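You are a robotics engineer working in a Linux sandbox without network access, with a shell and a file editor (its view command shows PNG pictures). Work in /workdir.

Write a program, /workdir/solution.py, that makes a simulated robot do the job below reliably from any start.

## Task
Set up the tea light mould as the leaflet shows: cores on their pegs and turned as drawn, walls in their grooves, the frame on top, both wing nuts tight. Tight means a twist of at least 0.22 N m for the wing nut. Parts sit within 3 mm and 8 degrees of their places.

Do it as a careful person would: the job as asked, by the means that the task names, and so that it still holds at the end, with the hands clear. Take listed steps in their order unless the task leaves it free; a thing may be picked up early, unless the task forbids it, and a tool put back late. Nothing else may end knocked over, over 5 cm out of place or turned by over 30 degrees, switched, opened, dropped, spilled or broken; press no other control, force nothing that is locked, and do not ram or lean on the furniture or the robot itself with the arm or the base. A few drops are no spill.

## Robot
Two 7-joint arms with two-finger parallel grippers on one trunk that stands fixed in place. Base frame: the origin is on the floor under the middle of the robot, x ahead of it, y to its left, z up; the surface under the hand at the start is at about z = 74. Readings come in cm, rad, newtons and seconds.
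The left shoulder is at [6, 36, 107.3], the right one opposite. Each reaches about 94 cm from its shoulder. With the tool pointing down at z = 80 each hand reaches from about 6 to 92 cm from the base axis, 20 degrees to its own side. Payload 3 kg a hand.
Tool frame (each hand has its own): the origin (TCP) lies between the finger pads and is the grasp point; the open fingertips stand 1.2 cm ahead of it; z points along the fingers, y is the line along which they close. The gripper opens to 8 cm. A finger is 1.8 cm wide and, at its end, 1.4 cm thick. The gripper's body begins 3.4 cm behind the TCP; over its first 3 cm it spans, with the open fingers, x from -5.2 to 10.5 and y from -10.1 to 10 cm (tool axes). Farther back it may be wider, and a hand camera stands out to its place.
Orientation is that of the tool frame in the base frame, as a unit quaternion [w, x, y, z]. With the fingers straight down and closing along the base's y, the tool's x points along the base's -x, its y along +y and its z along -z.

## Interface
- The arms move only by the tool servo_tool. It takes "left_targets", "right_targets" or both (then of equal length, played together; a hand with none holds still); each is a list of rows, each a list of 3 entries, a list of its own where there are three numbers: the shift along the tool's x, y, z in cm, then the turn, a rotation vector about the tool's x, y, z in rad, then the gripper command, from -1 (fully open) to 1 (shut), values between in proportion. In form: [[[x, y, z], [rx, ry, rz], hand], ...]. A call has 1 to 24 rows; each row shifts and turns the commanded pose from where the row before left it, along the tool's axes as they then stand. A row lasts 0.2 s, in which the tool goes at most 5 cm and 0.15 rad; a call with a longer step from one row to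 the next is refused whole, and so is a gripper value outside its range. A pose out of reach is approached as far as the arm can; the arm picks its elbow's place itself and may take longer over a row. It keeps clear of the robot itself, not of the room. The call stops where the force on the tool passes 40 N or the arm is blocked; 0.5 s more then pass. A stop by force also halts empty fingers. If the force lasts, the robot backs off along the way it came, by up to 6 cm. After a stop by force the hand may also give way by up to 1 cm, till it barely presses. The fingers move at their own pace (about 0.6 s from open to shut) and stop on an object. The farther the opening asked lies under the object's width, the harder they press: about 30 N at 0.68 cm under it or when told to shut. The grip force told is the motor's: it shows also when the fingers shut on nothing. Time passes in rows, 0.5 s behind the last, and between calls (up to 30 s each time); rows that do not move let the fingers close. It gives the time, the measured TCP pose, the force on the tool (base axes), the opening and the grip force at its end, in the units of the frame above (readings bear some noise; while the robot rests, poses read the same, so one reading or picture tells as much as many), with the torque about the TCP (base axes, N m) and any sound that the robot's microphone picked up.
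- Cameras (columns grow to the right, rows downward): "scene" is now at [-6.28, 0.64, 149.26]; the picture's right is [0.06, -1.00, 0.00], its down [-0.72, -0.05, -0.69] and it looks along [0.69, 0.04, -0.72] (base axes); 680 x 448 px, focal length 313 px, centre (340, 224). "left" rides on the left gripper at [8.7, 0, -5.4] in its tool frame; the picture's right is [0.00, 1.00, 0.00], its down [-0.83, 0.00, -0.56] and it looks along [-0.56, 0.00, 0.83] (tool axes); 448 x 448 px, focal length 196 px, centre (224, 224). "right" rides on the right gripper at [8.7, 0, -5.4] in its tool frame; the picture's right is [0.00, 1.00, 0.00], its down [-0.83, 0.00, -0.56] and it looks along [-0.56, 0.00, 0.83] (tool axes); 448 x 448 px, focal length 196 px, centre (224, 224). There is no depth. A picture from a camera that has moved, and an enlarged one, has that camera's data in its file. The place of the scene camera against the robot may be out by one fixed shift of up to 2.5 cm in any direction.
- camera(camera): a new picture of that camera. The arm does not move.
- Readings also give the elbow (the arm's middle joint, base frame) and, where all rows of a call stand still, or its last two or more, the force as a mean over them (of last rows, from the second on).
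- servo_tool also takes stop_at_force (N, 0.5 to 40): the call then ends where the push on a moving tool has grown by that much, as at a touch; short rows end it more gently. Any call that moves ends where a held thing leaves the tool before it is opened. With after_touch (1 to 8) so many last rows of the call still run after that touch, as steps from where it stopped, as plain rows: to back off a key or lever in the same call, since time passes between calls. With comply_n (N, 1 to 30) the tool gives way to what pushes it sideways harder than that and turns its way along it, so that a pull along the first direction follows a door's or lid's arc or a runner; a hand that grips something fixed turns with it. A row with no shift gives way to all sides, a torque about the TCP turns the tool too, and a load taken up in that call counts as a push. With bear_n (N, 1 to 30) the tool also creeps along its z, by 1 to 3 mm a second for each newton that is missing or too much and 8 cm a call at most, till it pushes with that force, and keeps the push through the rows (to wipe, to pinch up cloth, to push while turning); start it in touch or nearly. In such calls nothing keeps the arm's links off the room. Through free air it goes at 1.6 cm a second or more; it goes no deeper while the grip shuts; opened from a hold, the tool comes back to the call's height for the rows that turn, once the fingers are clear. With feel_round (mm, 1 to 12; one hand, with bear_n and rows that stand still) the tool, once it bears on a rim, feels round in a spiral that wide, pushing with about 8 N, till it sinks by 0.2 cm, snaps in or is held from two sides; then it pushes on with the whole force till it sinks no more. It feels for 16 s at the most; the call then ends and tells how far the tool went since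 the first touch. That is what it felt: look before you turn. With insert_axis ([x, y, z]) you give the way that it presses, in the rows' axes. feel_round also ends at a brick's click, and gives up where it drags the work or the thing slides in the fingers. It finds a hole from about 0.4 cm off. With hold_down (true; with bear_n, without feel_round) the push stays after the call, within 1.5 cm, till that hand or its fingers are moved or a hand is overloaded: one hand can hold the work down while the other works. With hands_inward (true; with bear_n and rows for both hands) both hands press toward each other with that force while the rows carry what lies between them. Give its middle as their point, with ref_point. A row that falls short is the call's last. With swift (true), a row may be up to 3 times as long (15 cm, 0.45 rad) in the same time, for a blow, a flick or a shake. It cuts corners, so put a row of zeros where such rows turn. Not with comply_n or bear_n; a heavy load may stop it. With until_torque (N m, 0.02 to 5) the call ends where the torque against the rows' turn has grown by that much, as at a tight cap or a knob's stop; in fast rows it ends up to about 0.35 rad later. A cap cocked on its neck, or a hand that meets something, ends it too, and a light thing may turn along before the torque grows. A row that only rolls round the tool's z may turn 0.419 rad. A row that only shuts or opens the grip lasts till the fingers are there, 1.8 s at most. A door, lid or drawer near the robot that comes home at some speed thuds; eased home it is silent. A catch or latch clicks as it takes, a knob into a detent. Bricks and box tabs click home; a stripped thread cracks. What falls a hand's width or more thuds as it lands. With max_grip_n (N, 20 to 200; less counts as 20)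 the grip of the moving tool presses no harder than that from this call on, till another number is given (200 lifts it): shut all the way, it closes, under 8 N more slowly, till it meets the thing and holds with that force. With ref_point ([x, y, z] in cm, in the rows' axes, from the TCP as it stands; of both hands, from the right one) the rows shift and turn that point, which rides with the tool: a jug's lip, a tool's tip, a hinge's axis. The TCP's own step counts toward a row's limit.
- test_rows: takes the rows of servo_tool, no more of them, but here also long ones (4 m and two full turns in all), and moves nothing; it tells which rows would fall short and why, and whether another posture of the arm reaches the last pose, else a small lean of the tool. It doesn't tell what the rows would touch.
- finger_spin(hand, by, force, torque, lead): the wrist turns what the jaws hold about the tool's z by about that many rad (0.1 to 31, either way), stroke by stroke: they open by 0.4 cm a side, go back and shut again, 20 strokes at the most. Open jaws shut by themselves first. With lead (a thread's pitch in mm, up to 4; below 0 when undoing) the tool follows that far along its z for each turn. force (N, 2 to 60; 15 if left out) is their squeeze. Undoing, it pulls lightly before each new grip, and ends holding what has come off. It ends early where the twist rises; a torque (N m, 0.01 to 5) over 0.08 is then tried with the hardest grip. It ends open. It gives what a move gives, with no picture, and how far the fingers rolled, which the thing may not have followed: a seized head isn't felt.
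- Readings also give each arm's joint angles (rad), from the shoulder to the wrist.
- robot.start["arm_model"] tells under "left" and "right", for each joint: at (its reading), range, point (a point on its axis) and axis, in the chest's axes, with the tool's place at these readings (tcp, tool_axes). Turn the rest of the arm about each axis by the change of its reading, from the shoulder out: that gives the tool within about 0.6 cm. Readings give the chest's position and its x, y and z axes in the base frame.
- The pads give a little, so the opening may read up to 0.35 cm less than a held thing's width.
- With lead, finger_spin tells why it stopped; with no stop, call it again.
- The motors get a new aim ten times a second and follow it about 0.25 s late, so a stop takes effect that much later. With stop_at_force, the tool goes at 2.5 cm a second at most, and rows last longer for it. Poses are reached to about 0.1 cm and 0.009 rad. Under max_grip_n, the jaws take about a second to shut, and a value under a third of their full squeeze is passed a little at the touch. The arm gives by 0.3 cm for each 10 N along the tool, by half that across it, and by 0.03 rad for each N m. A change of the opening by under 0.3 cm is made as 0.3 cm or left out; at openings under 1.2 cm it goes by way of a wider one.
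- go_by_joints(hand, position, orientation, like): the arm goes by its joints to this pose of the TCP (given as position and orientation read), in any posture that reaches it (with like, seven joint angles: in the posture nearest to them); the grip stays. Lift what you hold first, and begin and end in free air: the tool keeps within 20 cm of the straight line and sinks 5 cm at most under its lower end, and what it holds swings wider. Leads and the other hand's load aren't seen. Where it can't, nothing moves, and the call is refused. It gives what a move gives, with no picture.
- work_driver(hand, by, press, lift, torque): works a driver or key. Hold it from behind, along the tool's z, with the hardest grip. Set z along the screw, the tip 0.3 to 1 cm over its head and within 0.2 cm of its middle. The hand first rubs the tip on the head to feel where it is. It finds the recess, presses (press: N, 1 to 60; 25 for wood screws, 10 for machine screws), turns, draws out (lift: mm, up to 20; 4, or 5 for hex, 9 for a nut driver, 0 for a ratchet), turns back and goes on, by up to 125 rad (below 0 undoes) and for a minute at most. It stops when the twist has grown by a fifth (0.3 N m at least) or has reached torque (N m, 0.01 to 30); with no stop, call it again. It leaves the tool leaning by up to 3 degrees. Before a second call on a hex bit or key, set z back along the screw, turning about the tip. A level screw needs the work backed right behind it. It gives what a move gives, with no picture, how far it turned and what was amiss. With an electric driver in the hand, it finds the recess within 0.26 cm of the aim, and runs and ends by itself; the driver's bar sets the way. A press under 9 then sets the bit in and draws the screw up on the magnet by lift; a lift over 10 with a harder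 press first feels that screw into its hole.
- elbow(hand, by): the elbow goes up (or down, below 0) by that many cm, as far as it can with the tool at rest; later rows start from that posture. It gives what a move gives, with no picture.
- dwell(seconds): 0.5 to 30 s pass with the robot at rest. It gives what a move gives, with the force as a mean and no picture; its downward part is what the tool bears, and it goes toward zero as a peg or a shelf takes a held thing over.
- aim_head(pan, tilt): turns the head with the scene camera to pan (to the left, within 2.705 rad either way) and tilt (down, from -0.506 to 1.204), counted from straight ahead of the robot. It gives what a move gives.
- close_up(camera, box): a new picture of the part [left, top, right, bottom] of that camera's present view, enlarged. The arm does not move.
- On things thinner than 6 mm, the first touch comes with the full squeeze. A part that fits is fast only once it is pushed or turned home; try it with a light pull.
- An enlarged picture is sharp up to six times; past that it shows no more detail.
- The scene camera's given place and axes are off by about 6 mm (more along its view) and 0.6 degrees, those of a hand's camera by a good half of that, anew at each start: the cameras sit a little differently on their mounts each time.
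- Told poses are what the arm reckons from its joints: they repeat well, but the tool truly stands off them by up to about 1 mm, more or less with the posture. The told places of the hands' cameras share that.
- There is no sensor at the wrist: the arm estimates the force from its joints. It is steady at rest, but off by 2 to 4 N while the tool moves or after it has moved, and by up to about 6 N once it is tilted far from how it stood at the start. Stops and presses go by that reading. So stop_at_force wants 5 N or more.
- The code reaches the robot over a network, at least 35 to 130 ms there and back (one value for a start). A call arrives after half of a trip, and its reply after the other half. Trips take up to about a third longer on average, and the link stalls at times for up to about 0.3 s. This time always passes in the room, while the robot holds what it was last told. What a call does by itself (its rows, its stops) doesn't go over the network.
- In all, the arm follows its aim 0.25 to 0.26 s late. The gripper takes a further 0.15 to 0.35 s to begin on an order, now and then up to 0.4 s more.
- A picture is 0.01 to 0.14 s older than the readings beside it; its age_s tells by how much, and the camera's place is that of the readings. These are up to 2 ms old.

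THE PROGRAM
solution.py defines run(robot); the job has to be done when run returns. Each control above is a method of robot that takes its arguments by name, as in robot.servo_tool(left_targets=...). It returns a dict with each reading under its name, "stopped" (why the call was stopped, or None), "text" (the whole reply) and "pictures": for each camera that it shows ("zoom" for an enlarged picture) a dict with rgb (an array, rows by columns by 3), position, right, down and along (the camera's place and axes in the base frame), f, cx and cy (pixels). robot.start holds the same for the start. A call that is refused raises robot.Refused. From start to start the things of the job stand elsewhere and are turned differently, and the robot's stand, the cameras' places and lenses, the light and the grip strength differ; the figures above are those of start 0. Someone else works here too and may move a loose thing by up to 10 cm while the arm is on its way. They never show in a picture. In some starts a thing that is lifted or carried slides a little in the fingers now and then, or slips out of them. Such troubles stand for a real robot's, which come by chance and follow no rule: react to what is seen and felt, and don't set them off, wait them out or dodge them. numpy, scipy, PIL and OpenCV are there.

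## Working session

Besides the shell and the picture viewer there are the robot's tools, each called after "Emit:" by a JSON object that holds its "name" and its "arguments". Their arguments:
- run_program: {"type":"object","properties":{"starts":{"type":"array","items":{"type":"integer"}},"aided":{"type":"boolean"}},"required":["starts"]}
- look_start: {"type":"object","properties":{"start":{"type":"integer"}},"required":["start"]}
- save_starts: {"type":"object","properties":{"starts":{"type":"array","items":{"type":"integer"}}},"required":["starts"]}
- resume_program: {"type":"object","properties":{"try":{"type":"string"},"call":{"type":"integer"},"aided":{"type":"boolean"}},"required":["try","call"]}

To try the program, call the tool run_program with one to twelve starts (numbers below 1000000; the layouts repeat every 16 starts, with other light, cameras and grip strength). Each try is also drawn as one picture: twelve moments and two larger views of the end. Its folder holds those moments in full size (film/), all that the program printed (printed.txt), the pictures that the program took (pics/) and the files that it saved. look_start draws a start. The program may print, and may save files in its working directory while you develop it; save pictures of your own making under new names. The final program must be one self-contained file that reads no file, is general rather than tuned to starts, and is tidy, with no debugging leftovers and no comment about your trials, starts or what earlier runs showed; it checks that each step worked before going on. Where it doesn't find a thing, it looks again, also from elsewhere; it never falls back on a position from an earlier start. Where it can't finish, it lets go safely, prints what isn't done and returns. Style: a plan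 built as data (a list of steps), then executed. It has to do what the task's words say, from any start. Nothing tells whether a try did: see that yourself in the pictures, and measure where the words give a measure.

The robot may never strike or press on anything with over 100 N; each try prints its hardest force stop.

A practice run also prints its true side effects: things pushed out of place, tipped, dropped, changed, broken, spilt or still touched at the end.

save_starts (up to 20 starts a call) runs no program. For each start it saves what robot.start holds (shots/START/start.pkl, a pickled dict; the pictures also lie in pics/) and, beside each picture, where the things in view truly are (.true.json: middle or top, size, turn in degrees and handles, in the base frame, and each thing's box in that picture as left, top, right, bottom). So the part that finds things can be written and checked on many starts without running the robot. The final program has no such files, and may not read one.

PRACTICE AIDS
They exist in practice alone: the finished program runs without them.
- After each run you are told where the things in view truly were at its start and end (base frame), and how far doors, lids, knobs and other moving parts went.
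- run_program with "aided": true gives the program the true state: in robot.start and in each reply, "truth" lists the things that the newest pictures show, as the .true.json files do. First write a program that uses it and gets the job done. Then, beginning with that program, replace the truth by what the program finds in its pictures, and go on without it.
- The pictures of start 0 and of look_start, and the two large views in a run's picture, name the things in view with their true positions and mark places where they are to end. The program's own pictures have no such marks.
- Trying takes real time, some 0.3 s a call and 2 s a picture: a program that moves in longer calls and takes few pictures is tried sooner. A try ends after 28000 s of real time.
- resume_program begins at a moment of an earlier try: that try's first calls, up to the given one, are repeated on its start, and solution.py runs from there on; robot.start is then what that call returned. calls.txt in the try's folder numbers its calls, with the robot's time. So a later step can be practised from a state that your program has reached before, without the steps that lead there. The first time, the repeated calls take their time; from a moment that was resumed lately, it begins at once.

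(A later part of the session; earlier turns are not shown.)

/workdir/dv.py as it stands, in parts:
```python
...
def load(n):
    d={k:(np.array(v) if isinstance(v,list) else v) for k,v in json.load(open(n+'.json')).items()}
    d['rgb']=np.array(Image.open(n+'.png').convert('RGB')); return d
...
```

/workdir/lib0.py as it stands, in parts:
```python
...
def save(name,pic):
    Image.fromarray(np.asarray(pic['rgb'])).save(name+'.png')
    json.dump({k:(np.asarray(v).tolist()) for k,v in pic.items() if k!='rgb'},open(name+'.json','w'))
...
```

Emit:
{"name": "run_program", "arguments": {"starts": [656,657,658,659,661,662,665,666,667,669,670,671]}}

```text
start 656: the program ran to its end; ended at 1909 s after 1151 calls; force stops 1, the hardest at 40 N; side effects: none; picture: runs/055_start656/film.png
truly, at the start (base frame, cm): mould base middle [76.6, 14.8, 78.8], turned -89.0 degrees; star core middle [56.2, -14.4, 76.1], turned -103.0 degrees; heart core middle [65.1, 6.3, 76.1], turned 27.0 degrees; hexagon core middle [47.6, -16.0, 76.1], turned -161.0 degrees; grooved wall middle [72.4, 41.7, 77.0], turned 21.0 degrees; grooved wall middle [72.8, -30.7, 77.0], turned -60.0 degrees; cross wall middle [51.8, 5.0, 76.8], turned -179.0 degrees; cross wall middle [51.0, 45.6, 76.8], turned 55.0 degrees; cross wall middle [68.8, -0.5, 76.8], turned 19.0 degrees; cross wall middle [71.7, -6.7, 76.8], turned -91.0 degrees; clamp frame middle [55.7, 16.1, 75.3], turned -5.0 degrees; wing nut middle [45.7, 35.8, 75.5], turned -167.0 degrees; wing nut middle [60.6, -20.1, 75.5], turned 19.0 degrees; work board middle [63.3, 10.0, 74.4], turned -89.0 degrees
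truly, at the end (base frame, cm): mould base middle [73.7, 13.4, 78.8], turned -90.0 degrees; star core middle [73.8, 19.4, 77.7], turned -90.0 degrees; heart core middle [73.7, 13.4, 77.7], turned -92.0 degrees; hexagon core middle [73.6, 7.4, 77.7], turned -90.0 degrees; grooved wall middle [76.8, 13.4, 78.1], turned 90.0 degrees; grooved wall middle [70.6, 13.4, 78.1], turned 90.0 degrees; cross wall middle [73.7, 10.5, 78.4], turned 90.0 degrees; cross wall middle [73.7, 22.5, 78.4], turned 90.0 degrees; cross wall middle [73.7, 16.5, 78.4], turned 90.0 degrees; cross wall middle [73.7, 4.5, 78.4], turned 90.0 degrees; clamp frame middle [73.7, 13.4, 80.9], turned -90.0 degrees; wing nut middle [73.7, 1.5, 82.4], turned -174.0 degrees; wing nut middle [73.7, 25.3, 82.4], turned 89.0 degrees
Trouble: the star core slipped out of the fingers.
Trouble: the grooved wall slipped out of the fingers.
Trouble: the wing nut slipped out of the fingers.
The mould is set up.

start 657: the program ran to its end; ended at 1673 s after 992 calls; force stops 0; side effects: tea cross2 on the floor; picture: runs/055_start657/film.png
truly, at the start (base frame, cm): mould base middle [51.2, 9.9, 78.8], turned -90.0 degrees; star core middle [60.6, 5.6, 76.1], turned -142.0 degrees; heart core middle [53.3, 38.5, 76.1], turned 87.0 degrees; hexagon core middle [54.2, -33.3, 75.3], turned -141.0 degrees; grooved wall middle [38.7, 44.6, 77.0], turned -53.0 degrees; grooved wall middle [39.9, -24.5, 77.0], turned 149.0 degrees; cross wall middle [59.3, 27.3, 76.8], turned 150.0 degrees; cross wall middle [33.1, 31.4, 76.6], turned -69.0 degrees; cross wall middle [56.0, -12.8, 76.8], turned -36.0 degrees; cross wall middle [43.8, -11.6, 76.8], turned -162.0 degrees; clamp frame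 middle [39.4, 9.8, 75.3], turned -90.0 degrees; wing nut middle [49.1, 50.0, 75.5], turned -30.0 degrees; wing nut middle [67.4, 1.8, 75.5], turned 110.0 degrees; mould leaflet middle [84.7, 6.1, 87.3], turned -96.0 degrees; work board middle [51.2, 9.9, 74.4], turned -90.0 degrees
truly, at the end (base frame, cm): mould base middle [51.2, 9.7, 78.8], turned -90.0 degrees; star core middle [51.3, 15.7, 77.7], turned -90.0 degrees; heart core middle [51.2, 9.7, 77.7], turned -90.0 degrees; hexagon core middle [51.3, 3.7, 77.7], turned 90.0 degrees; grooved wall middle [54.4, 9.8, 78.1], turned 90.0 degrees; grooved wall middle [48.1, 9.7, 78.1], turned -90.0 degrees; cross wall middle [51.3, 12.7, 78.4], turned 90.0 degrees; cross wall middle [44.7, 32.6, 0.5], turned 128.0 degrees; cross wall middle [51.2, 6.7, 78.4], turned -90.0 degrees; cross wall middle [51.3, 18.7, 78.4], turned -90.0 degrees; clamp frame middle [63.1, 45.9, 75.3], turned -59.0 degrees; wing nut middle [49.1, 50.0, 75.5], turned -30.0 degrees; wing nut middle [67.4, 1.8, 75.5], turned 110.0 degrees
Trouble: the hexagon core is not where it was.
Trouble: the cross wall slipped out of the fingers.
Trouble: the cross wall is not where it was.
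Trouble: the cross wall is not in its place.
Trouble: the cross wall is not where it was.
Trouble: the cross wall is not where it was.
Trouble: the cross wall is not where it was.
Trouble: the cross wall is not where it was.
Trouble: the cross wall is not where it was.
Trouble: the cross wall is not where it was.
Trouble: the cross wall is not where it was.
Trouble: a cross wall is not in sight.
Trouble: the cross wall is not where it was.
Trouble: the cross wall is not where it was.
Not done: fourth cross wall in its grooves; frame on top; first wing nut on its stud; second wing nut on its stud; both wing nuts tight.

start 658: the program ran to its end; ended at 1577 s after 998 calls; force stops 0; side effects: none; picture: runs/055_start658/film.png
truly, at the start (base frame, cm): mould base middle [51.6, 0.7, 78.8], turned -89.0 degrees; star core middle [38.9, -34.3, 76.1], turned 137.0 degrees; heart core middle [56.4, 40.6, 76.1], turned 89.0 degrees; hexagon core middle [45.3, -36.9, 76.1], turned 8.0 degrees; grooved wall middle [64.6, 15.3, 77.0], turned -55.0 degrees; grooved wall middle [59.0, -40.2, 77.0], turned 105.0 degrees; cross wall middle [30.8, 20.7, 74.5], turned -157.0 degrees; cross wall middle [61.6, 35.6, 76.8], turned -150.0 degrees; cross wall middle [61.8, -20.5, 76.8], turned 144.0 degrees; cross wall middle [66.5, -10.7, 76.8], turned 144.0 degrees; clamp frame middle [39.8, 0.6, 75.3], turned -89.0 degrees; wing nut middle [44.5, 25.0, 75.5], turned -64.0 degrees; wing nut middle [50.1, -41.8, 74.6], turned -44.0 degrees; work board middle [51.6, 0.7, 74.4], turned -89.0 degrees; mould leaflet middle [84.5, -10.5, 87.3], turned -85.0 degrees
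truly, at the end (base frame, cm): mould base middle [51.8, 0.6, 78.8], turned -90.0 degrees; star core middle [52.0, 6.6, 77.7], turned -90.0 degrees; heart core middle [51.9, 0.6, 77.7], turned -90.0 degrees; hexagon core middle [51.8, -5.4, 77.7], turned -90.0 degrees; grooved wall middle [54.9, 0.6, 78.1], turned 90.0 degrees; grooved wall middle [48.7, 0.6, 78.1], turned -90.0 degrees; cross wall middle [51.8, -8.4, 78.4], turned 90.0 degrees; cross wall middle [51.9, 9.6, 78.4], turned -90.0 degrees; cross wall middle [51.9, 3.6, 78.4], turned -90.0 degrees; cross wall middle [51.9, -2.4, 78.4], turned -90.0 degrees; clamp frame middle [51.9, 0.6, 80.9], turned -90.0 degrees; wing nut middle [51.9, 12.5, 82.4], turned 24.0 degrees; wing nut middle [51.7, -11.3, 82.4], turned 173.0 degrees
Trouble: a move of the right arm ended early: stopped in row 23 (right hand): the arm was blocked (forearm on something outside); the commanded pose is now the measured one.
The mould is set up.

start 659: the program ran to its end; ended at 1803 s after 1115 calls; force stops 0; side effects: none; picture: runs/055_start659/film.png
truly, at the start (base frame, cm): mould base middle [54.8, 3.0, 78.8], turned -90.0 degrees; star core middle [65.2, -0.7, 76.1], turned -21.0 degrees; heart core middle [66.1, 20.0, 76.1], turned -89.0 degrees; hexagon core middle [42.6, -21.6, 76.1], turned 159.0 degrees; grooved wall middle [49.0, 41.9, 77.0], turned 144.0 degrees; grooved wall middle [56.5, -37.1, 77.0], turned 19.0 degrees; cross wall middle [61.0, 37.6, 76.8], turned -149.0 degrees; cross wall middle [58.1, 21.5, 76.8], turned 105.0 degrees; cross wall middle [49.6, -15.2, 76.8], turned -35.0 degrees; cross wall middle [70.0, -6.1, 76.8], turned -88.0 degrees; clamp frame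 middle [43.0, 2.9, 75.3], turned -90.0 degrees; wing nut middle [66.1, 29.5, 75.5], turned 1.0 degrees; wing nut middle [57.9, -17.5, 75.5], turned -121.0 degrees; work board middle [54.8, 3.0, 74.4], turned -90.0 degrees; mould leaflet middle [91.9, 9.3, 87.3], turned -100.0 degrees
truly, at the end (base frame, cm): mould base middle [54.6, 3.0, 78.8], turned -90.0 degrees; star core middle [54.8, 9.0, 77.7], turned -90.0 degrees; heart core middle [54.7, 2.9, 77.7], turned -90.0 degrees; hexagon core middle [54.7, -3.0, 77.7], turned 90.0 degrees; grooved wall middle [57.8, 2.9, 78.1], turned 90.0 degrees; grooved wall middle [51.6, 2.9, 78.1], turned -90.0 degrees; cross wall middle [54.6, 11.9, 78.4], turned 90.0 degrees; cross wall middle [54.7, -0.1, 78.4], turned 90.0 degrees; cross wall middle [54.7, 5.9, 78.4], turned -90.0 degrees; cross wall middle [54.7, -6.0, 78.4], turned -90.0 degrees; clamp frame middle [54.7, 2.9, 80.9], turned -90.0 degrees; wing nut middle [54.7, 14.9, 82.4], turned 9.0 degrees; wing nut middle [54.6, -8.9, 82.4], turned 33.0 degrees
Trouble: the cross wall slipped out of the fingers.
Trouble: the cross wall slipped out of the fingers.
Trouble: the cross wall slipped out of the fingers.
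Trouble: the wing nut slipped out of the fingers.
The mould is set up.

start 661: the program ran to its end; ended at 1397 s after 882 calls; force stops 0; side effects: none; picture: runs/055_start661/film.png
truly, at the start (base frame, cm): mould base middle [65.6, 0.0, 78.8], turned -90.0 degrees; star core middle [77.1, -7.8, 76.1], turned -111.0 degrees; heart core middle [74.6, 8.0, 76.1], turned 1.0 degrees; hexagon core middle [69.0, -37.9, 76.1], turned 145.0 degrees; grooved wall middle [66.0, 39.1, 77.0], turned -32.0 degrees; grooved wall middle [53.7, -31.9, 77.0], turned 87.0 degrees; cross wall middle [69.1, 21.9, 76.8], turned -108.0 degrees; cross wall middle [56.1, 21.0, 76.8], turned 119.0 degrees; cross wall middle [76.0, -19.9, 76.8], turned -46.0 degrees; cross wall middle [64.3, -27.7, 76.8], turned 27.0 degrees; clamp frame middle [53.8, 0.0, 75.3], turned -90.0 degrees; wing nut middle [48.6, 22.0, 75.5], turned -52.0 degrees; wing nut middle [69.5, -28.3, 75.5], turned -117.0 degrees; work board middle [65.6, 0.0, 74.4], turned -90.0 degrees
truly, at the end (base frame, cm): mould base middle [65.5, 0.2, 78.8], turned -91.0 degrees; star core middle [65.8, 6.2, 77.7], turned -90.0 degrees; heart core middle [65.5, 0.2, 77.7], turned -91.0 degrees; hexagon core middle [65.3, -5.8, 77.7], turned 89.0 degrees; grooved wall middle [62.4, 0.3, 78.1], turned -91.0 degrees; grooved wall middle [68.6, 0.2, 78.1], turned 88.0 degrees; cross wall middle [65.3, -8.8, 78.4], turned 89.0 degrees; cross wall middle [65.4, -2.8, 78.4], turned -91.0 degrees; cross wall middle [65.6, 3.2, 78.4], turned -91.0 degrees; cross wall middle [65.7, 9.2, 78.4], turned 89.0 degrees; clamp frame middle [65.4, 0.1, 80.9], turned -91.0 degrees; wing nut middle [65.8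, 12.1, 82.4], turned -41.0 degrees; wing nut middle [65.2, -11.7, 82.4], turned -32.0 degrees
Trouble: the heart core is not where it was.
The mould is set up.

start 662: the program ran to its end; ended at 1447 s after 903 calls; force stops 0; side effects: none; picture: runs/055_start662/film.png
truly, at the start (base frame, cm): mould base middle [48.3, 3.3, 78.8], turned -89.0 degrees; star core middle [63.9, 1.6, 76.1], turned -6.0 degrees; heart core middle [57.8, 25.8, 76.1], turned -61.0 degrees; hexagon core middle [27.3, -6.9, 75.3], turned 85.0 degrees; grooved wall middle [49.8, 34.9, 77.0], turned 1.0 degrees; grooved wall middle [55.9, -27.1, 77.0], turned 172.0 degrees; cross wall middle [46.4, 40.5, 76.8], turned 109.0 degrees; cross wall middle [34.7, 38.1, 76.8], turned -48.0 degrees; cross wall middle [38.4, -31.2, 76.8], turned -69.0 degrees; cross wall middle [28.8, -14.2, 74.5], turned 6.0 degrees; clamp frame middle [36.5, 3.1, 75.3], turned -89.0 degrees; wing nut middle [61.1, 19.6, 75.5], turned -102.0 degrees; wing nut middle [59.8, 10.7, 75.5], turned 125.0 degrees; mould leaflet middle [78.9, 1.9, 87.3], turned -90.0 degrees; work board middle [48.3, 3.3, 74.4], turned -89.0 degrees
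truly, at the end (base frame, cm): mould base middle [48.4, 3.5, 78.8], turned -91.0 degrees; star core middle [48.7, 9.5, 77.7], turned -91.0 degrees; heart core middle [48.4, 3.4, 77.7], turned -91.0 degrees; hexagon core middle [48.3, -2.5, 77.7], turned -91.0 degrees; grooved wall middle [45.3, 3.5, 78.1], turned -91.0 degrees; grooved wall middle [51.5, 3.4, 78.1], turned 89.0 degrees; cross wall middle [48.5, 6.5, 78.4], turned 89.0 degrees; cross wall middle [48.6, 12.4, 78.4], turned 89.0 degrees; cross wall middle [48.4, 0.4, 78.4], turned -91.0 degrees; cross wall middle [48.3, -5.6, 78.4], turned 89.0 degrees; clamp frame middle [48.5, 3.4, 80.9], turned 89.0 degrees; wing nut middle [48.7, 15.4, 82.4], turned 97.0 degrees; wing nut middle [48.2, -8.4, 82.4], turned -42.0 degrees
Trouble: the cross wall slipped out of the fingers.
The mould is set up.

start 665: the program ran to its end; ended at 1639 s after 1018 calls; force stops 0; side effects: none; picture: runs/055_start665/film.png
truly, at the start (base frame, cm): mould base middle [60.4, 8.1, 78.8], turned 63.0 degrees; star core middle [32.1, -9.5, 75.4], turned -87.0 degrees; heart core middle [37.6, 31.3, 76.1], turned -77.0 degrees; hexagon core middle [42.8, -30.0, 76.1], turned -78.0 degrees; grooved wall middle [43.3, 38.4, 77.0], turned 1.0 degrees; grooved wall middle [55.1, -21.5, 77.0], turned -13.0 degrees; cross wall middle [62.3, 40.9, 76.8], turned 177.0 degrees; cross wall middle [58.5, 34.1, 76.8], turned -117.0 degrees; cross wall middle [56.8, -31.0, 76.8], turned 60.0 degrees; cross wall middle [67.5, -8.5, 76.8], turned -88.0 degrees; clamp frame middle [39.9, 7.4, 75.3], turned -90.0 degrees; wing nut middle [45.3, 45.6, 75.5], turned -128.0 degrees; wing nut middle [48.0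, -12.6, 75.5], turned -108.0 degrees; work board middle [51.7, 7.4, 74.4], turned -90.0 degrees; mould leaflet middle [83.8, 16.3, 87.3], turned -92.0 degrees
truly, at the end (base frame, cm): mould base middle [60.2, 8.2, 78.8], turned 62.0 degrees; star core middle [57.3, 2.9, 77.7], turned 63.0 degrees; heart core middle [60.2, 8.2, 77.7], turned 63.0 degrees; hexagon core middle [63.0, 13.5, 77.7], turned 62.0 degrees; grooved wall middle [63.0, 6.8, 78.1], turned 62.0 degrees; grooved wall middle [57.4, 9.6, 78.1], turned -118.0 degrees; cross wall middle [56.0, 0.2, 78.4], turned -118.0 degrees; cross wall middle [61.6, 10.8, 78.4], turned -118.0 degrees; cross wall middle [64.4, 16.1, 78.4], turned 62.0 degrees; cross wall middle [58.8, 5.6, 78.4], turned 62.0 degrees; clamp frame middle [60.2, 8.2, 80.9], turned -118.0 degrees; wing nut middle [54.6, -2.3, 82.4], turned -27.0 degrees; wing nut middle [65.7, 18.7, 82.4], turned -27.0 degrees
The mould is set up.

start 666: the program ran to its end; ended at 1313 s after 864 calls; force stops 0; side effects: none; picture: runs/055_start666/film.png
truly, at the start (base frame, cm): mould base middle [65.8, 17.2, 78.8], turned 113.0 degrees; star core middle [51.5, -6.7, 76.1], turned 166.0 degrees; heart core middle [42.6, 38.5, 76.1], turned 46.0 degrees; hexagon core middle [57.4, -17.9, 76.1], turned 85.0 degrees; grooved wall middle [57.2, 42.8, 77.0], turned 4.0 degrees; grooved wall middle [71.0, -24.0, 77.0], turned -120.0 degrees; cross wall middle [50.3, 50.0, 76.8], turned 124.0 degrees; cross wall middle [58.7, 49.4, 76.8], turned -146.0 degrees; cross wall middle [65.5, -3.4, 76.8], turned 178.0 degrees; cross wall middle [40.0, -19.5, 76.0], turned -10.0 degrees; clamp frame middle [43.6,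 13.3, 75.3], turned -99.0 degrees; wing nut middle [42.0, 43.5, 75.5], turned -167.0 degrees; wing nut middle [58.0, -24.3, 75.5], turned 41.0 degrees; work board middle [57.3, 11.3, 74.4], turned -86.0 degrees; mould leaflet middle [92.1, 3.7, 87.3], turned -92.0 degrees
truly, at the end (base frame, cm): mould base middle [65.7, 17.5, 78.8], turned 112.0 degrees; star core middle [67.9, 11.8, 77.7], turned 112.0 degrees; heart core middle [65.7, 17.5, 77.7], turned 112.0 degrees; hexagon core middle [63.5, 23.0, 77.7], turned 112.0 degrees; grooved wall middle [62.9, 16.3, 78.1], turned -68.0 degrees; grooved wall middle [68.6, 18.6, 78.1], turned 112.0 degrees; cross wall middle [69.1, 9.1, 78.4], turned 112.0 degrees; cross wall middle [64.6, 20.2, 78.4], turned 112.0 degrees; cross wall middle [66.9, 14.7, 78.4], turned -68.0 degrees; cross wall middle [62.4, 25.8, 78.4], turned -68.0 degrees; clamp frame middle [65.7, 17.4, 80.9], turned -68.0 degrees; wing nut middle [61.2, 28.5, 82.4], turned 52.0 degrees; wing nut middle [70.2, 6.4, 82.4], turned 53.0 degrees
The mould is set up.

start 667: the program ran to its end; ended at 1619 s after 978 calls; force stops 0; side effects: none; picture: runs/055_start667/film.png
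truly, at the start (base frame, cm): mould base middle [69.0, -0.3, 78.8], turned -83.0 degrees; star core middle [54.8, -23.5, 76.1], turned -22.0 degrees; heart core middle [64.9, 22.7, 76.1], turned -108.0 degrees; hexagon core middle [79.4, -10.1, 76.1], turned 120.0 degrees; grooved wall middle [72.3, 36.8, 77.0], turned -43.0 degrees; grooved wall middle [64.2, -29.1, 77.0], turned -118.0 degrees; cross wall middle [51.6, 15.9, 76.8], turned -124.0 degrees; cross wall middle [77.8, 14.2, 76.8], turned -14.0 degrees; cross wall middle [81.8, 4.3, 76.8], turned 13.0 degrees; cross wall middle [84.5, -20.1, 76.8], turned -144.0 degrees; clamp frame middle [56.4, -3.1, 75.3], turned -88.0 degrees; wing nut middle [48.5, 22.3, 74.6], turned -173.0 degrees; wing nut middle [74.0, -33.6, 75.5], turned 154.0 degrees; work board middle [68.1, -2.8, 74.4], turned -88.0 degrees
truly, at the end (base frame, cm): mould base middle [68.9, 0.0, 78.8], turned -83.0 degrees; star core middle [68.3, 6.0, 77.7], turned -83.0 degrees; heart core middle [68.9, 0.0, 77.7], turned -84.0 degrees; hexagon core middle [69.6, -6.0, 77.7], turned 97.0 degrees; grooved wall middle [65.8, -0.4, 78.1], turned -83.0 degrees; grooved wall middle [71.9, 0.4, 78.1], turned 97.0 degrees; cross wall middle [69.2, -3.0, 78.4], turned 97.0 degrees; cross wall middle [68.5, 3.0, 78.4], turned -83.0 degrees; cross wall middle [69.9, -8.9, 78.4], turned 97.0 degrees; cross wall middle [67.8, 8.9, 78.4], turned -83.0 degrees; clamp frame middle [68.9, 0.0, 80.9], turned 97.0 degrees; wing nut middle [70.2, -11.8, 82.4], turned 123.0 degrees; wing nut middle [67.5, 11.8, 82.4], turned 37.0 degrees
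Trouble: the grooved wall is not in its place.
Trouble: the wing nut sits askew in the fingers.
The mould is set up.

start 669: the program ran to its end; ended at 1887 s after 1194 calls; force stops 0; side effects: none; picture: runs/055_start669/film.png
truly, at the start (base frame, cm): mould base middle [53.7, -3.1, 78.8], turned -82.0 degrees; star core middle [50.7, -38.1, 76.1], turned 69.0 degrees; heart core middle [33.6, 29.2, 76.1], turned -10.0 degrees; hexagon core middle [63.2, -26.2, 76.1], turned 0.0 degrees; grooved wall middle [47.3, 36.6, 77.0], turned -32.0 degrees; grooved wall middle [43.8, -40.3, 77.0], turned -78.0 degrees; cross wall middle [64.3, 20.9, 76.8], turned 14.0 degrees; cross wall middle [53.8, 18.2, 76.8], turned -149.0 degrees; cross wall middle [65.7, -12.8, 76.8], turned 43.0 degrees; cross wall middle [56.8, -27.7, 76.8], turned -69.0 degrees; clamp frame middle [37.4, 5.2, 75.3], turned -97.0 degrees; wing nut middle [47.9, 21.8, 75.5], turned -115.0 degrees; wing nut middle [66.4, -21.6, 75.5], turned 176.0 degrees; work board middle [50.1, 0.2, 74.4], turned -90.0 degrees; mould leaflet middle [86.5, 9.2, 87.3], turned -77.0 degrees
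truly, at the end (base frame, cm): mould base middle [53.8, -3.1, 78.8], turned -83.0 degrees; star core middle [53.2, 2.8, 77.7], turned -83.0 degrees; heart core middle [53.8, -3.2, 77.7], turned -83.0 degrees; hexagon core middle [54.5, -9.1, 77.7], turned -83.0 degrees; grooved wall middle [56.8, -2.7, 78.1], turned 97.0 degrees; grooved wall middle [50.7, -3.5, 78.1], turned -83.0 degrees; cross wall middle [54.9, -12.0, 78.4], turned -83.0 degrees; cross wall middle [54.2, -6.1, 78.4], turned -83.0 degrees; cross wall middle [53.4, -0.1, 78.4], turned 97.0 degrees; cross wall middle [52.6, 5.8, 78.4], turned -83.0 degrees; clamp frame middle [53.8, -3.1, 80.9], turned -83.0 degrees; wing nut middle [55.2, -14.9, 82.4], turned 6.0 degrees; wing nut middle [52.3, 8.7, 82.4], turned 27.0 degrees
Trouble: the grooved wall is not in its place.
Trouble: the grooved wall is not in its place.
Trouble: the wing nut slipped out of the fingers.
Trouble: the wing nut slipped out of the fingers.
The mould is set up.

start 670: the program ran to its end; ended at 1688 s after 1055 calls; force stops 0; side effects: none; picture: runs/055_start670/film.png
truly, at the start (base frame, cm): mould base middle [47.3, -9.3, 78.8], turned 87.0 degrees; star core middle [57.1, 4.4, 76.1], turned 151.0 degrees; heart core middle [40.8, 23.2, 76.1], turned 96.0 degrees; hexagon core middle [57.7, -8.3, 76.1], turned 113.0 degrees; grooved wall middle [45.4, 42.0, 77.0], turned 33.0 degrees; grooved wall middle [56.2, -33.9, 77.0], turned -81.0 degrees; cross wall middle [57.3, 40.3, 76.8], turned 175.0 degrees; cross wall middle [60.5, 18.7, 76.8], turned 129.0 degrees; cross wall middle [45.6, -28.9, 76.8], turned 116.0 degrees; cross wall middle [38.8, -35.0, 76.8], turned -151.0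 degrees; clamp frame middle [34.8, 3.9, 75.3], turned -91.0 degrees; wing nut middle [59.3, 29.0, 75.5], turned 113.0 degrees; wing nut middle [64.3, -12.8, 74.7], turned -132.0 degrees; mould leaflet middle [79.0, 15.0, 87.3], turned -82.0 degrees; work board middle [46.6, 3.6, 74.4], turned -91.0 degrees
truly, at the end (base frame, cm): mould base middle [47.2, -9.1, 78.8], turned 86.0 degrees; star core middle [46.6, -15.1, 77.7], turned 85.0 degrees; heart core middle [47.2, -9.1, 77.7], turned 86.0 degrees; hexagon core middle [47.7, -3.1, 77.7], turned 85.0 degrees; grooved wall middle [50.3, -9.4, 78.1], turned 85.0 degrees; grooved wall middle [44.1, -8.9, 78.1], turned -94.0 degrees; cross wall middle [46.5, -18.1, 78.4], turned -95.0 degrees; cross wall middle [47.0, -12.1, 78.4], turned -95.0 degrees; cross wall middle [47.4, -6.1, 78.4], turned -95.0 degrees; cross wall middle [47.9, -0.2, 78.4], turned 85.0 degrees; clamp frame middle [47.2, -9.1, 80.9], turned -94.0 degrees; wing nut middle [46.3, -21.0, 82.4], turned 161.0 degrees; wing nut middle [48.1, 2.7, 82.4], turned -106.0 degrees
The mould is set up.

start 671: the program ran to its end; ended at 2145 s after 1384 calls; force stops 0; side effects: none; picture: runs/055_start671/film.png
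truly, at the start (base frame, cm): mould base middle [61.6, 4.3, 78.8], turned -92.0 degrees; star core middle [44.5, -26.1, 76.1], turned 20.0 degrees; heart core middle [62.9, 43.0, 76.1], turned 148.0 degrees; hexagon core middle [57.1, -19.5, 76.1], turned -65.0 degrees; grooved wall middle [71.2, 30.0, 77.0], turned -165.0 degrees; grooved wall middle [62.8, -35.7, 77.0], turned 103.0 degrees; cross wall middle [71.5, 2.5, 76.8], turned -177.0 degrees; cross wall middle [78.0, 0.5, 76.8], turned -8.0 degrees; cross wall middle [74.0, -6.8, 76.8], turned -120.0 degrees; cross wall middle [73.3, -30.0, 76.8], turned 37.0 degrees; clamp frame middle [49.8, 4.7, 75.3], turned -92.0 degrees; wing nut middle [54.1, 27.9, 75.5], turned 53.0 degrees; wing nut middle [79.1, -15.8, 74.7], turned 157.0 degrees; work board middle [61.6, 4.3, 74.4], turned -92.0 degrees; mould leaflet middle [94.3, 7.9, 87.3], turned -93.0 degrees
truly, at the end (base frame, cm): mould base middle [61.6, 4.3, 78.8], turned -92.0 degrees; star core middle [61.9, 10.3, 77.7], turned -92.0 degrees; heart core middle [61.6, 4.3, 77.7], turned -92.0 degrees; hexagon core middle [61.4, -1.6, 77.7], turned -92.0 degrees; grooved wall middle [64.7, 4.3, 78.1], turned 88.0 degrees; grooved wall middle [58.5, 4.5, 78.1], turned -92.0 degrees; cross wall middle [61.5, 1.3, 78.4], turned -92.0 degrees; cross wall middle [61.2, -4.6, 78.4], turned -92.0 degrees; cross wall middle [61.7, 7.3, 78.4], turned -92.0 degrees; cross wall middle [61.9, 13.4, 78.4], turned 89.0 degrees; clamp frame middle [61.5, 4.4, 80.9], turned -92.0 degrees; wing nut middle [62.0, 16.2, 82.4], turned -64.0 degrees; wing nut middle [61.2, -7.6, 82.4], turned 155.0 degrees
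The mould is set up.
```

```bash
cd /workdir; md5sum solution.py final_v4.py; cat /tmp/chk.py | cut -c1-200 | head -30
ls runs/055_start657/film | head -20; ls runs/055_start657/pics | wc -l
```

```text
4114d77da654825c0c757d26f5146fef  solution.py
4114d77da654825c0c757d26f5146fef  final_v4.py
import numpy as np
# order: base, star, heart, hexagon, 2 walls, 4 cross, frame, 2 nuts (x y z yaw), copied from the reported end states
D={
400:"76.5 15.0 78.8 -91|76.7 21.0 77.7 -90|76.5 15.0 77.7 -91|76.4 9.0 77.7 89|79.6 15.0 78.1 90|73.4 15.0 78.1 -90|76.4 12.0 78.4 -90|76.6 24.0 78.4 89|76.4 6.0 78.4 -90|76.5 18.0 78.4 90|76.5 15.0 8
401:"51.2 9.8 78.8 -90|51.4 15.8 77.7 -90|51.2 9.8 77.7 -90|51.2 3.8 77.7 -90|54.3 9.8 78.1 90|48.1 9.8 78.1 -90|51.3 12.8 78.4 -90|51.2 0.8 78.4 90|51.2 6.8 78.4 -90|51.3 18.8 78.4 -90|51.2 9.8 80.9 
403:"54.7 3.2 78.8 -91|54.9 9.2 77.7 -91|54.7 3.2 77.7 -91|54.6 -2.9 77.7 89|57.8 3.1 78.1 89|51.6 3.2 78.1 -91|54.6 -5.9 78.4 -91|54.9 12.2 78.4 89|54.8 6.2 78.4 -91|54.7 0.2 78.4 -91|54.7 3.1 80.9 -
404:"60.3 8.5 78.8 -88|60.3 14.5 77.7 -88|60.4 8.4 77.7 -88|60.6 2.5 77.7 -88|63.4 8.5 78.1 92|57.2 8.3 78.1 -88|60.0 17.4 78.4 92|60.2 11.4 78.4 92|60.6 -0.6 78.4 -88|60.5 5.5 78.4 92|60.3 8.4 80.9 -
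405:"65.6 0.0 78.8 -91|65.8 6.0 77.7 -90|65.5 0.0 77.7 -91|65.5 -6.0 77.7 -91|62.4 0.1 78.1 -91|68.6 0.0 78.1 89|65.7 9.0 78.4 -91|65.6 3.0 78.4 89|65.5 -2.9 78.4 89|65.4 -9.0 78.4 -91|65.5 0.0 80.9 -
407:"56.2 4.9 78.8 -92|56.5 10.9 77.7 -92|56.2 4.9 77.7 -92|55.9 -1.1 77.7 88|59.3 4.8 78.1 88|53.1 5.0 78.1 -92|56.1 1.9 78.4 -92|56.3 7.9 78.4 88|56.5 13.9 78.4 -92|55.8 -4.1 78.4 -92|56.1 4.8 80.9 
408:"52.8 4.0 78.8 -94|53.4 10.0 77.7 -94|52.8 4.0 77.7 -94|52.5 -2.0 77.7 86|49.7 4.2 78.1 -94|55.9 3.8 78.1 86|52.7 1.0 78.4 -93|53.4 13.0 78.4 87|53.1 7.0 78.4 87|52.3 -4.9 78.4 87|52.9 4.0 80.9 -9
409:"60.4 7.9 78.8 63|57.6 2.7 77.7 63|60.4 8.0 77.7 63|63.1 13.3 77.7 -117|63.2 6.6 78.1 63|57.6 9.3 78.1 -117|56.3 -0.1 78.4 -116|59.0 5.2 78.4 64|64.4 16.0 78.4 64|61.7 10.6 78.4 -116|60.3 7.9 80.9
411:"68.8 0.1 78.8 -84|68.3 6.0 77.7 -84|68.8 0.0 77.7 -85|69.4 -5.9 77.7 96|65.7 -0.3 78.1 -84|71.9 0.3 78.1 96|69.1 -2.9 78.4 -84|68.4 3.0 78.4 -84|69.8 -8.9 78.4 96|67.8 9.0 78.4 -85|68.7 0.0 80.9 
413:"53.8 -3.3 78.8 -83|53.2 2.6 77.7 -83|53.8 -3.4 77.7 -83|54.5 -9.3 77.7 97|56.8 -2.9 78.1 97|50.7 -3.7 78.1 -83|54.9 -12.3 78.4 -83|53.4 -0.4 78.4 97|54.1 -6.3 78.4 -83|52.7 5.6 78.4 97|53.7 -3.4 
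414:"47.1 -9.2 78.8 87|46.6 -15.2 77.7 87|47.2 -9.2 77.7 87|47.5 -3.2 77.7 87|50.3 -9.3 78.1 87|44.1 -9.0 78.1 -93|46.6 -18.2 78.4 -93|47.0 -12.2 78.4 -93|47.4 -6.2 78.4 87|47.7 -0.2 78.4 87|47.1 -9.2
415:"61.5 4.2 78.8 -91|61.9 10.2 77.7 -91|61.6 4.2 77.7 -92|61.4 -1.8 77.7 88|64.6 4.1 78.1 89|58.4 4.3 78.1 -91|61.5 1.2 78.4 89|61.3 -4.8 78.4 -91|61.6 7.2 78.4 -91|61.8 13.2 78.4 -91|61.6 4.2 80.9 
seats=[[(-6,.165,77.75,0)],[(0,0,77.75,0)],[(6,0,77.75,0)]]+[[(0,3.1,78.15,180),(0,-3.1,78.15,0)]]*2+[[(x,0,78.4,0) for x in(-9,-3,3,9)]]*4+[[(0,0,80.9,0)]]+[[(x,0,82.42,0) for x in(-11.95,11.95)]]*2
sym=[360,360,180,360,360,180,180,180,180,180,None,None]
for s,t in D.items():
    r=np.array([p.split() for p in t.split('|')],float); b=r[0]; a=np.radians(b[3]); R=np.array([[np.cos(a),np.sin(a)],[-np.sin(a),np.cos(a)]])
    dm=am=0; used=set()
    for i,(p,ss,m) in enumerate(zip(r[1:],seats,sym)):
        l=np.r_[R@(p[:2]-b[:2]),p[2]]; q=min(ss,key=lambda q:np.linalg.norm(l-q[:3])); used.add(q)
        dm=max(dm,np.linalg.norm(l-q[:3]))
        if m: am=max(am,abs((p[3]-b[3]-q[3]+m/2)%m-m/2))
    print(s,'seats filled',len(used),'worst offset %.1f mm'%(10*dm),'worst turn %.0f deg'%am)
00_0s.png
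01_55s.png
02_100s.png
03_164s.png
04_265s.png
05_366s.png
06_588s.png
07_808s.png
08_1002s.png
09_1173s.png
10_1444s.png
11_1673s.png
508
```

View /workdir/runs/055_start657/film.png

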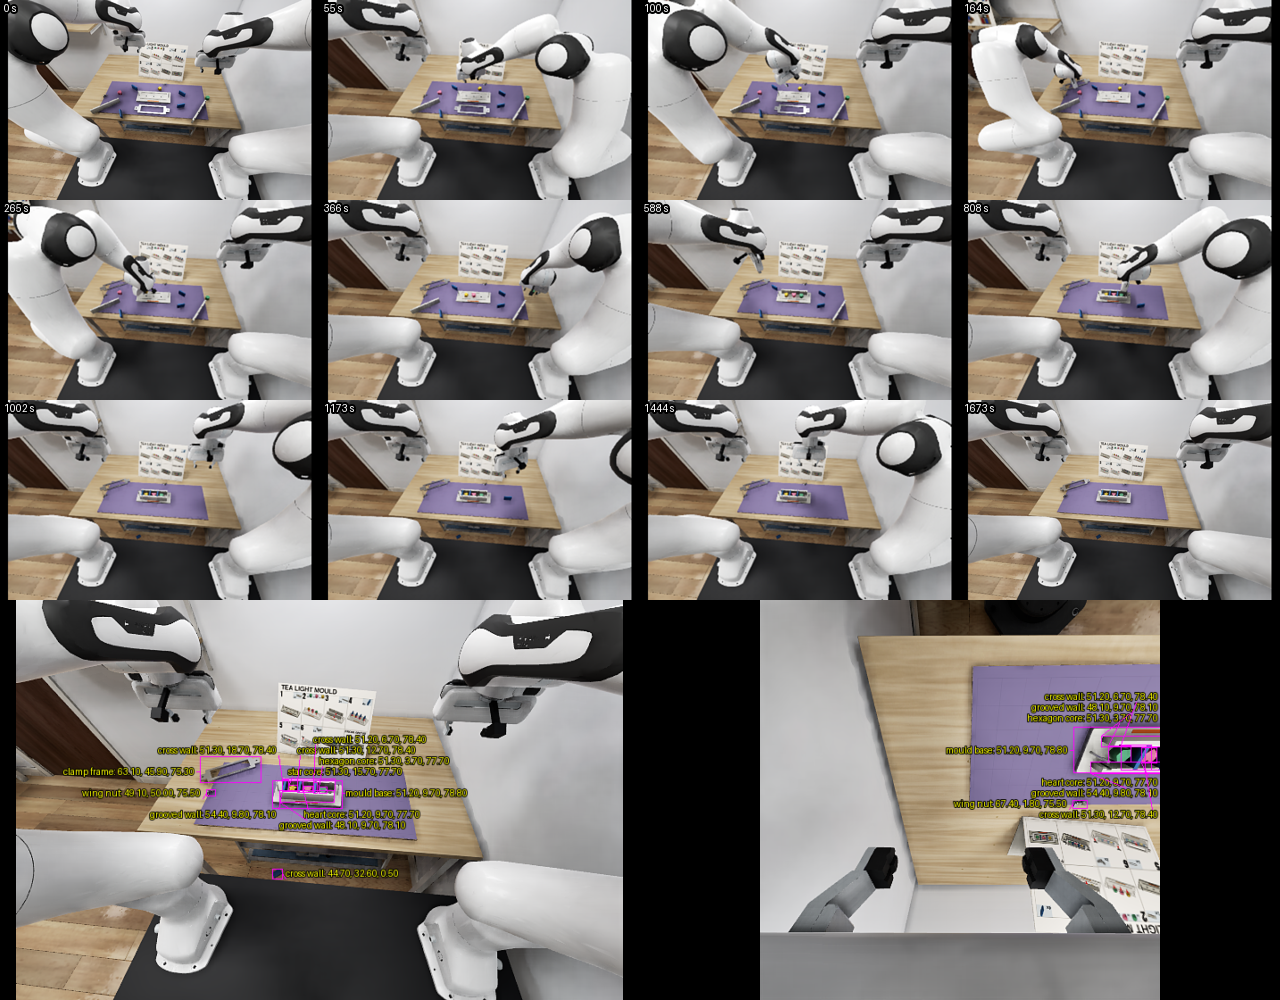

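```bash
cd /workdir; awk '$2>800 && $2<960 {printf "%s:%.0f:%s ", $1,$2,substr($4,1,4)}' runs/055_start657/calls.txt; echo; python3 - <<'E'
import glob,json,re,numpy as np
for f in sorted(glob.glob('runs/055_start657/pics/*.json')):
    n=int(re.findall(r'/(\d+)_',f)[-1])
    if 500<=n<=590:
        d=json.load(open(f)); print(f.split('/')[-1],np.round(d['position'],0),np.round(d['along'],1),end=' | ')
E
```

```text
498:800:serv 499:802:serv 500:803:serv 501:804:serv 502:804:test 503:808:serv 504:808:clos 505:808:test 506:812:serv 507:812:clos 508:814:test 509:816:serv 510:816:clos 511:816:test 512:820:serv 513:820:clos 514:822:test 515:827:serv 516:830:serv 517:832:go_b 518:832:test 519:836:serv 520:836:clos 521:838:serv 522:840:serv 523:842:serv 524:843:serv 525:844:serv 526:844:clos 527:844:test 528:848:serv 529:848:clos 530:848:clos 531:849:serv 532:850:serv 533:850:clos 534:850:clos 535:852:serv 536:857:serv 537:859:serv 538:861:serv 539:862:serv 540:863:serv 541:863:test 542:864:serv 543:864:clos 544:865:test 545:869:serv 546:869:clos 547:873:test 548:876:serv 549:876:clos 550:877:test 551:882:serv 552:882:clos 553:884:test 554:889:serv 555:891:serv 556:892:go_b 557:893:go_b 558:893:test 559:897:serv 560:899:go_b 561:899:clos 562:900:serv 563:902:serv 564:904:serv 565:905:serv 566:906:serv 567:907:test 568:912:serv 569:913:serv 570:914:test 571:916:serv 572:916:came 573:916:test 574:918:serv 575:918:came 576:918:test 577:920:serv 578:921:test 579:924:serv 580:924:came 581:924:test 582:927:serv 583:927:came 584:950:test 585:952:serv 586:952:test 587:955:serv 588:955:clos 589:955:test 
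500_zoom.json [43. 13. 90.] [ 0.6 -0.  -0.8] | 509_zoom.json [40.  5. 97.] [ 0.5  0.2 -0.8] | 512_zoom.json [51. 22. 97.] [ 0.  -0.6 -0.8] | 519_zoom.json [ 49. -16.  89.] [ 0.5  0.2 -0.8] | 523_zoom.json [ 60. -21.  89.] [-0.2  0.5 -0.8] | 526_zoom.json [ 51. -20.  88.] [ 0.3  0.5 -0.8] | 532_zoom.json [ 51. -20.  89.] [ 0.3  0.5 -0.8] | 536_zoom.json [60.  6. 91.] [-0.6  0.  -0.8] | 537_zoom.json [60.  6. 91.] [-0.6  0.  -0.8] | 540_zoom.json [60.  7. 90.] [-0.6  0.  -0.8] | 541_zoom.json [60.  7. 90.] [-0.6  0.  -0.8] | 551_zoom.json [52. -7. 92.] [ 0.   0.8 -0.6] | 554_zoom.json [ 56.   8. 100.] [-0.2  0.1 -1. ] | 557_zoom.json [ 47. -19.  89.] [-0.2  0.5 -0.8] | 560_zoom.json [ 56. -12.  86.] [-0.8  0.  -0.6] | 567_zoom.json [41. -3. 88.] [ 0.2 -0.5 -0.8] | 573_zoom.json [41. -3. 90.] [ 0.2 -0.5 -0.8] | 576_zoom.json [43. 19. 91.] [ 0.6 -0.  -0.8] | 577_zoom.json [43. 19. 91.] [ 0.6 -0.  -0.8] | 580_zoom.json [43. 19. 91.] [ 0.6 -0.  -0.8] | 581_zoom.json [43. 19. 91.] [ 0.6 -0.  -0.8] | 
```

```bash
cd /workdir; ls runs/055_start657/pics | grep png | awk -F_ '$1>=588 && $1<=640' | tr '\n' ' '; python3 - <<'E'
import glob,json,re,numpy as np
from PIL import Image
fs=[f for f in sorted(glob.glob('runs/055_start657/pics/*.png')) if 595<=int(re.findall(r'/(\d+)_',f)[-1])<=626][:4]
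im=Image.new('RGB',(1344,336))
for i,f in enumerate(fs):
    d=json.load(open(f[:-3]+'json')); print(f,np.round(d['position'],1),np.round(d['along'],2),np.round(d['right'],2)); im.paste(Image.open(f).resize((336,336)),(336*i,0))
im.save('/tmp/v.png')
E
```

```text
591_zoom.png 594_zoom.png 597_zoom.png 600_zoom.png 610_zoom.png 621_left.png 624_left.png 629_right.png 632_right.png 638_zoom.png runs/055_start657/pics/597_zoom.png [30.6 33.9 91.1] [ 0.18 -0.17 -0.97] [0.7  0.71 0.  ]
runs/055_start657/pics/600_zoom.png [44.  35.9 86. ] [-0.72 -0.3  -0.63] [ 0.38 -0.92  0.  ]
runs/055_start657/pics/610_zoom.png [23.6 28.7 85.9] [ 0.71  0.21 -0.67] [-0.35  0.93 -0.09]
runs/055_start657/pics/621_left.png [ 42.5  14.7 111.9] [ 0.21 -0.12 -0.97] [ 0.48  0.88 -0.  ]
```

View /tmp/v.png

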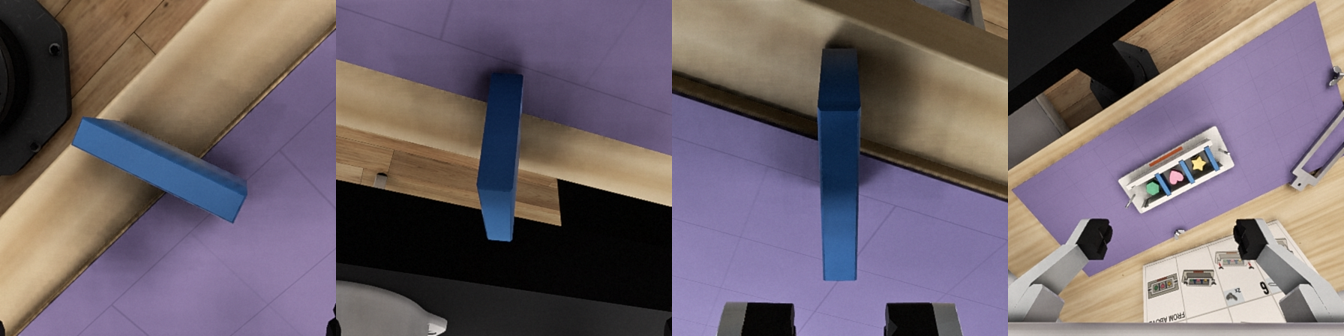

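```bash
cd /workdir; for s in 658 656; do echo == $s; grep -n camera runs/055_start$s/calls.txt | awk '{printf "%s(%.0f) ", $1,$2}' | sed 's/[0-9]*://g'; echo; done; n=$(grep camera runs/055_start658/calls.txt | sed -n 6p | cut -d' ' -f1); sed -n "$((n-45)),${n}p" runs/055_start658/calls.txt | awk '{printf "%s:%.1f:%s ", $1,$2,substr($4,1,4)}'
```

```text
== 658
3(4) 8(8) 11(11) 16(16) 19(18) 562(814) 565(817) 570(822) 573(825) 
== 656
3(3) 8(7) 11(9) 16(15) 19(16) 204(350) 207(352) 212(358) 215(360) 475(776) 478(778) 483(783) 486(786) 842(1354) 845(1356) 850(1362) 853(1364) 
517:756.0:test 518:756.1:test 519:756.3:test 520:756.4:test 521:756.5:test 522:756.6:test 523:756.8:test 524:756.9:test 525:757.1:test 526:757.3:test 527:757.5:test 528:757.6:test 529:757.7:test 530:757.9:test 531:758.8:serv 532:759.0:test 533:764.5:serv 534:765.5:serv 535:766.8:go_b 536:766.9:clos 537:768.5:serv 538:771.3:serv 539:773.2:serv 540:774.2:serv 541:775.8:serv 542:775.9:clos 543:781.2:test 544:781.3:test 545:788.7:serv 546:795.0:go_b 547:796.2:go_b 548:797.5:go_b 549:799.0:go_b 550:799.1:test 551:801.0:serv 552:801.1:clos 553:803.5:serv 554:806.3:serv 555:807.6:serv 556:808.8:serv 557:809.6:serv 558:809.7:test 559:812.3:serv 560:812.5:test 561:814.4:serv 562:814.5:came 
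```

```bash
cd /workdir; cat > solution.py <<'E'
def run(robot):
    s = robot.start
    print(s["stopped"])
    for side in ("left", "right"):
        print(side, [s[side + k] for k in ("_position", "_orientation", "_force", "_finger_gap", "_joint angles", "_elbow")])
    print([l for l in s["text"].splitlines() if "sound" in l.lower()])
    robot.camera(camera="scene")
E
```

```text
(no output)
```

Emit:
{"name": "resume_program", "arguments": {"try": "055_start658", "call": 545}}

```text
start 658: the program ran to its end; ended at 783 s after 1 calls; force stops 0; side effects: tea cross1 is still touched; picture: runs/056_start658/film.png
truly, at the start (base frame, cm): mould base middle [51.6, 0.7, 78.8], turned -89.0 degrees; star core middle [38.9, -34.3, 76.1], turned 137.0 degrees; heart core middle [56.4, 40.6, 76.1], turned 89.0 degrees; hexagon core middle [45.3, -36.9, 76.1], turned 8.0 degrees; grooved wall middle [64.6, 15.3, 77.0], turned -55.0 degrees; grooved wall middle [59.0, -40.2, 77.0], turned 105.0 degrees; cross wall middle [30.8, 20.7, 74.5], turned -157.0 degrees; cross wall middle [61.6, 35.6, 76.8], turned -150.0 degrees; cross wall middle [61.8, -20.5, 76.8], turned 144.0 degrees; cross wall middle [66.5, -10.7, 76.8], turned 144.0 degrees; clamp frame middle [39.8, 0.6, 75.3], turned -89.0 degrees; wing nut middle [44.5, 25.0, 75.5], turned -64.0 degrees; wing nut middle [50.1, -41.8, 74.6], turned -44.0 degrees; work board middle [51.6, 0.7, 74.4], turned -89.0 degrees; mould leaflet middle [84.5, -10.5, 87.3], turned -85.0 degrees
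truly, at the end (base frame, cm): mould base middle [51.7, 0.6, 78.8], turned -90.0 degrees; star core middle [51.8, 6.6, 77.7], turned -89.0 degrees; heart core middle [51.7, 0.6, 77.7], turned -90.0 degrees; hexagon core middle [51.8, -5.4, 77.7], turned -90.0 degrees; grooved wall middle [54.8, 0.6, 78.1], turned 90.0 degrees; grooved wall middle [48.6, 0.5, 78.1], turned -90.0 degrees; cross wall middle [40.1, -21.2, 80.7], turned -150.0 degrees; cross wall middle [51.6, 9.6, 78.4], turned -89.0 degrees; cross wall middle [51.6, 3.6, 78.4], turned -89.0 degrees; cross wall middle [51.7, -2.4, 78.4], turned -89.0 degrees; clamp frame middle [39.8, 0.6, 75.3], turned -89.0 degrees; wing nut middle [44.5, 25.0, 75.5], turned -64.0 degrees; wing nut middle [50.1, -41.8, 74.6], turned -44.0 degrees; work board middle [51.6, 0.7, 74.4], turned -89.0 degrees; mould leaflet middle [84.5, -10.5, 87.3], turned -85.0 degrees
stopped in row 23 (right hand): the arm was blocked (forearm on something outside); the commanded pose is now the measured one
left [[46.04, 40.03, 111.99], [0.0, 0.0, 1.0, -0.002], [-0.1, 0.0, -1.1], 7.99, [-0.023, -0.482, -0.068, 2.428, -0.03, 1.196, -0.073], [-1.41, 36.39, 139.09]]
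right [[41.77, -20.8, 82.18], [-0.348, -0.133, 0.927, -0.041], [-2.8, -1.3, -2.0], 5.64, [-0.929, 1.374, 1.358, 2.147, -0.955, 1.735, 0.867], [31.2, -56.3, 111.79]]
[]
```

```bash
cd /workdir; cp final_v4.py solution.py; md5sum solution.py
python3 - <<'E'
from PIL import Image
import glob
f=sorted(glob.glob('/workdir/runs/056_start658/film/*.png'))[-1]; print(f); im=Image.open(f); print(im.size); im.thumbnail((640,640)); im.save('/tmp/v.png')
E
```

```text
4114d77da654825c0c757d26f5146fef  solution.py
/workdir/runs/056_start658/film/11_783s.png
(640, 400)
```

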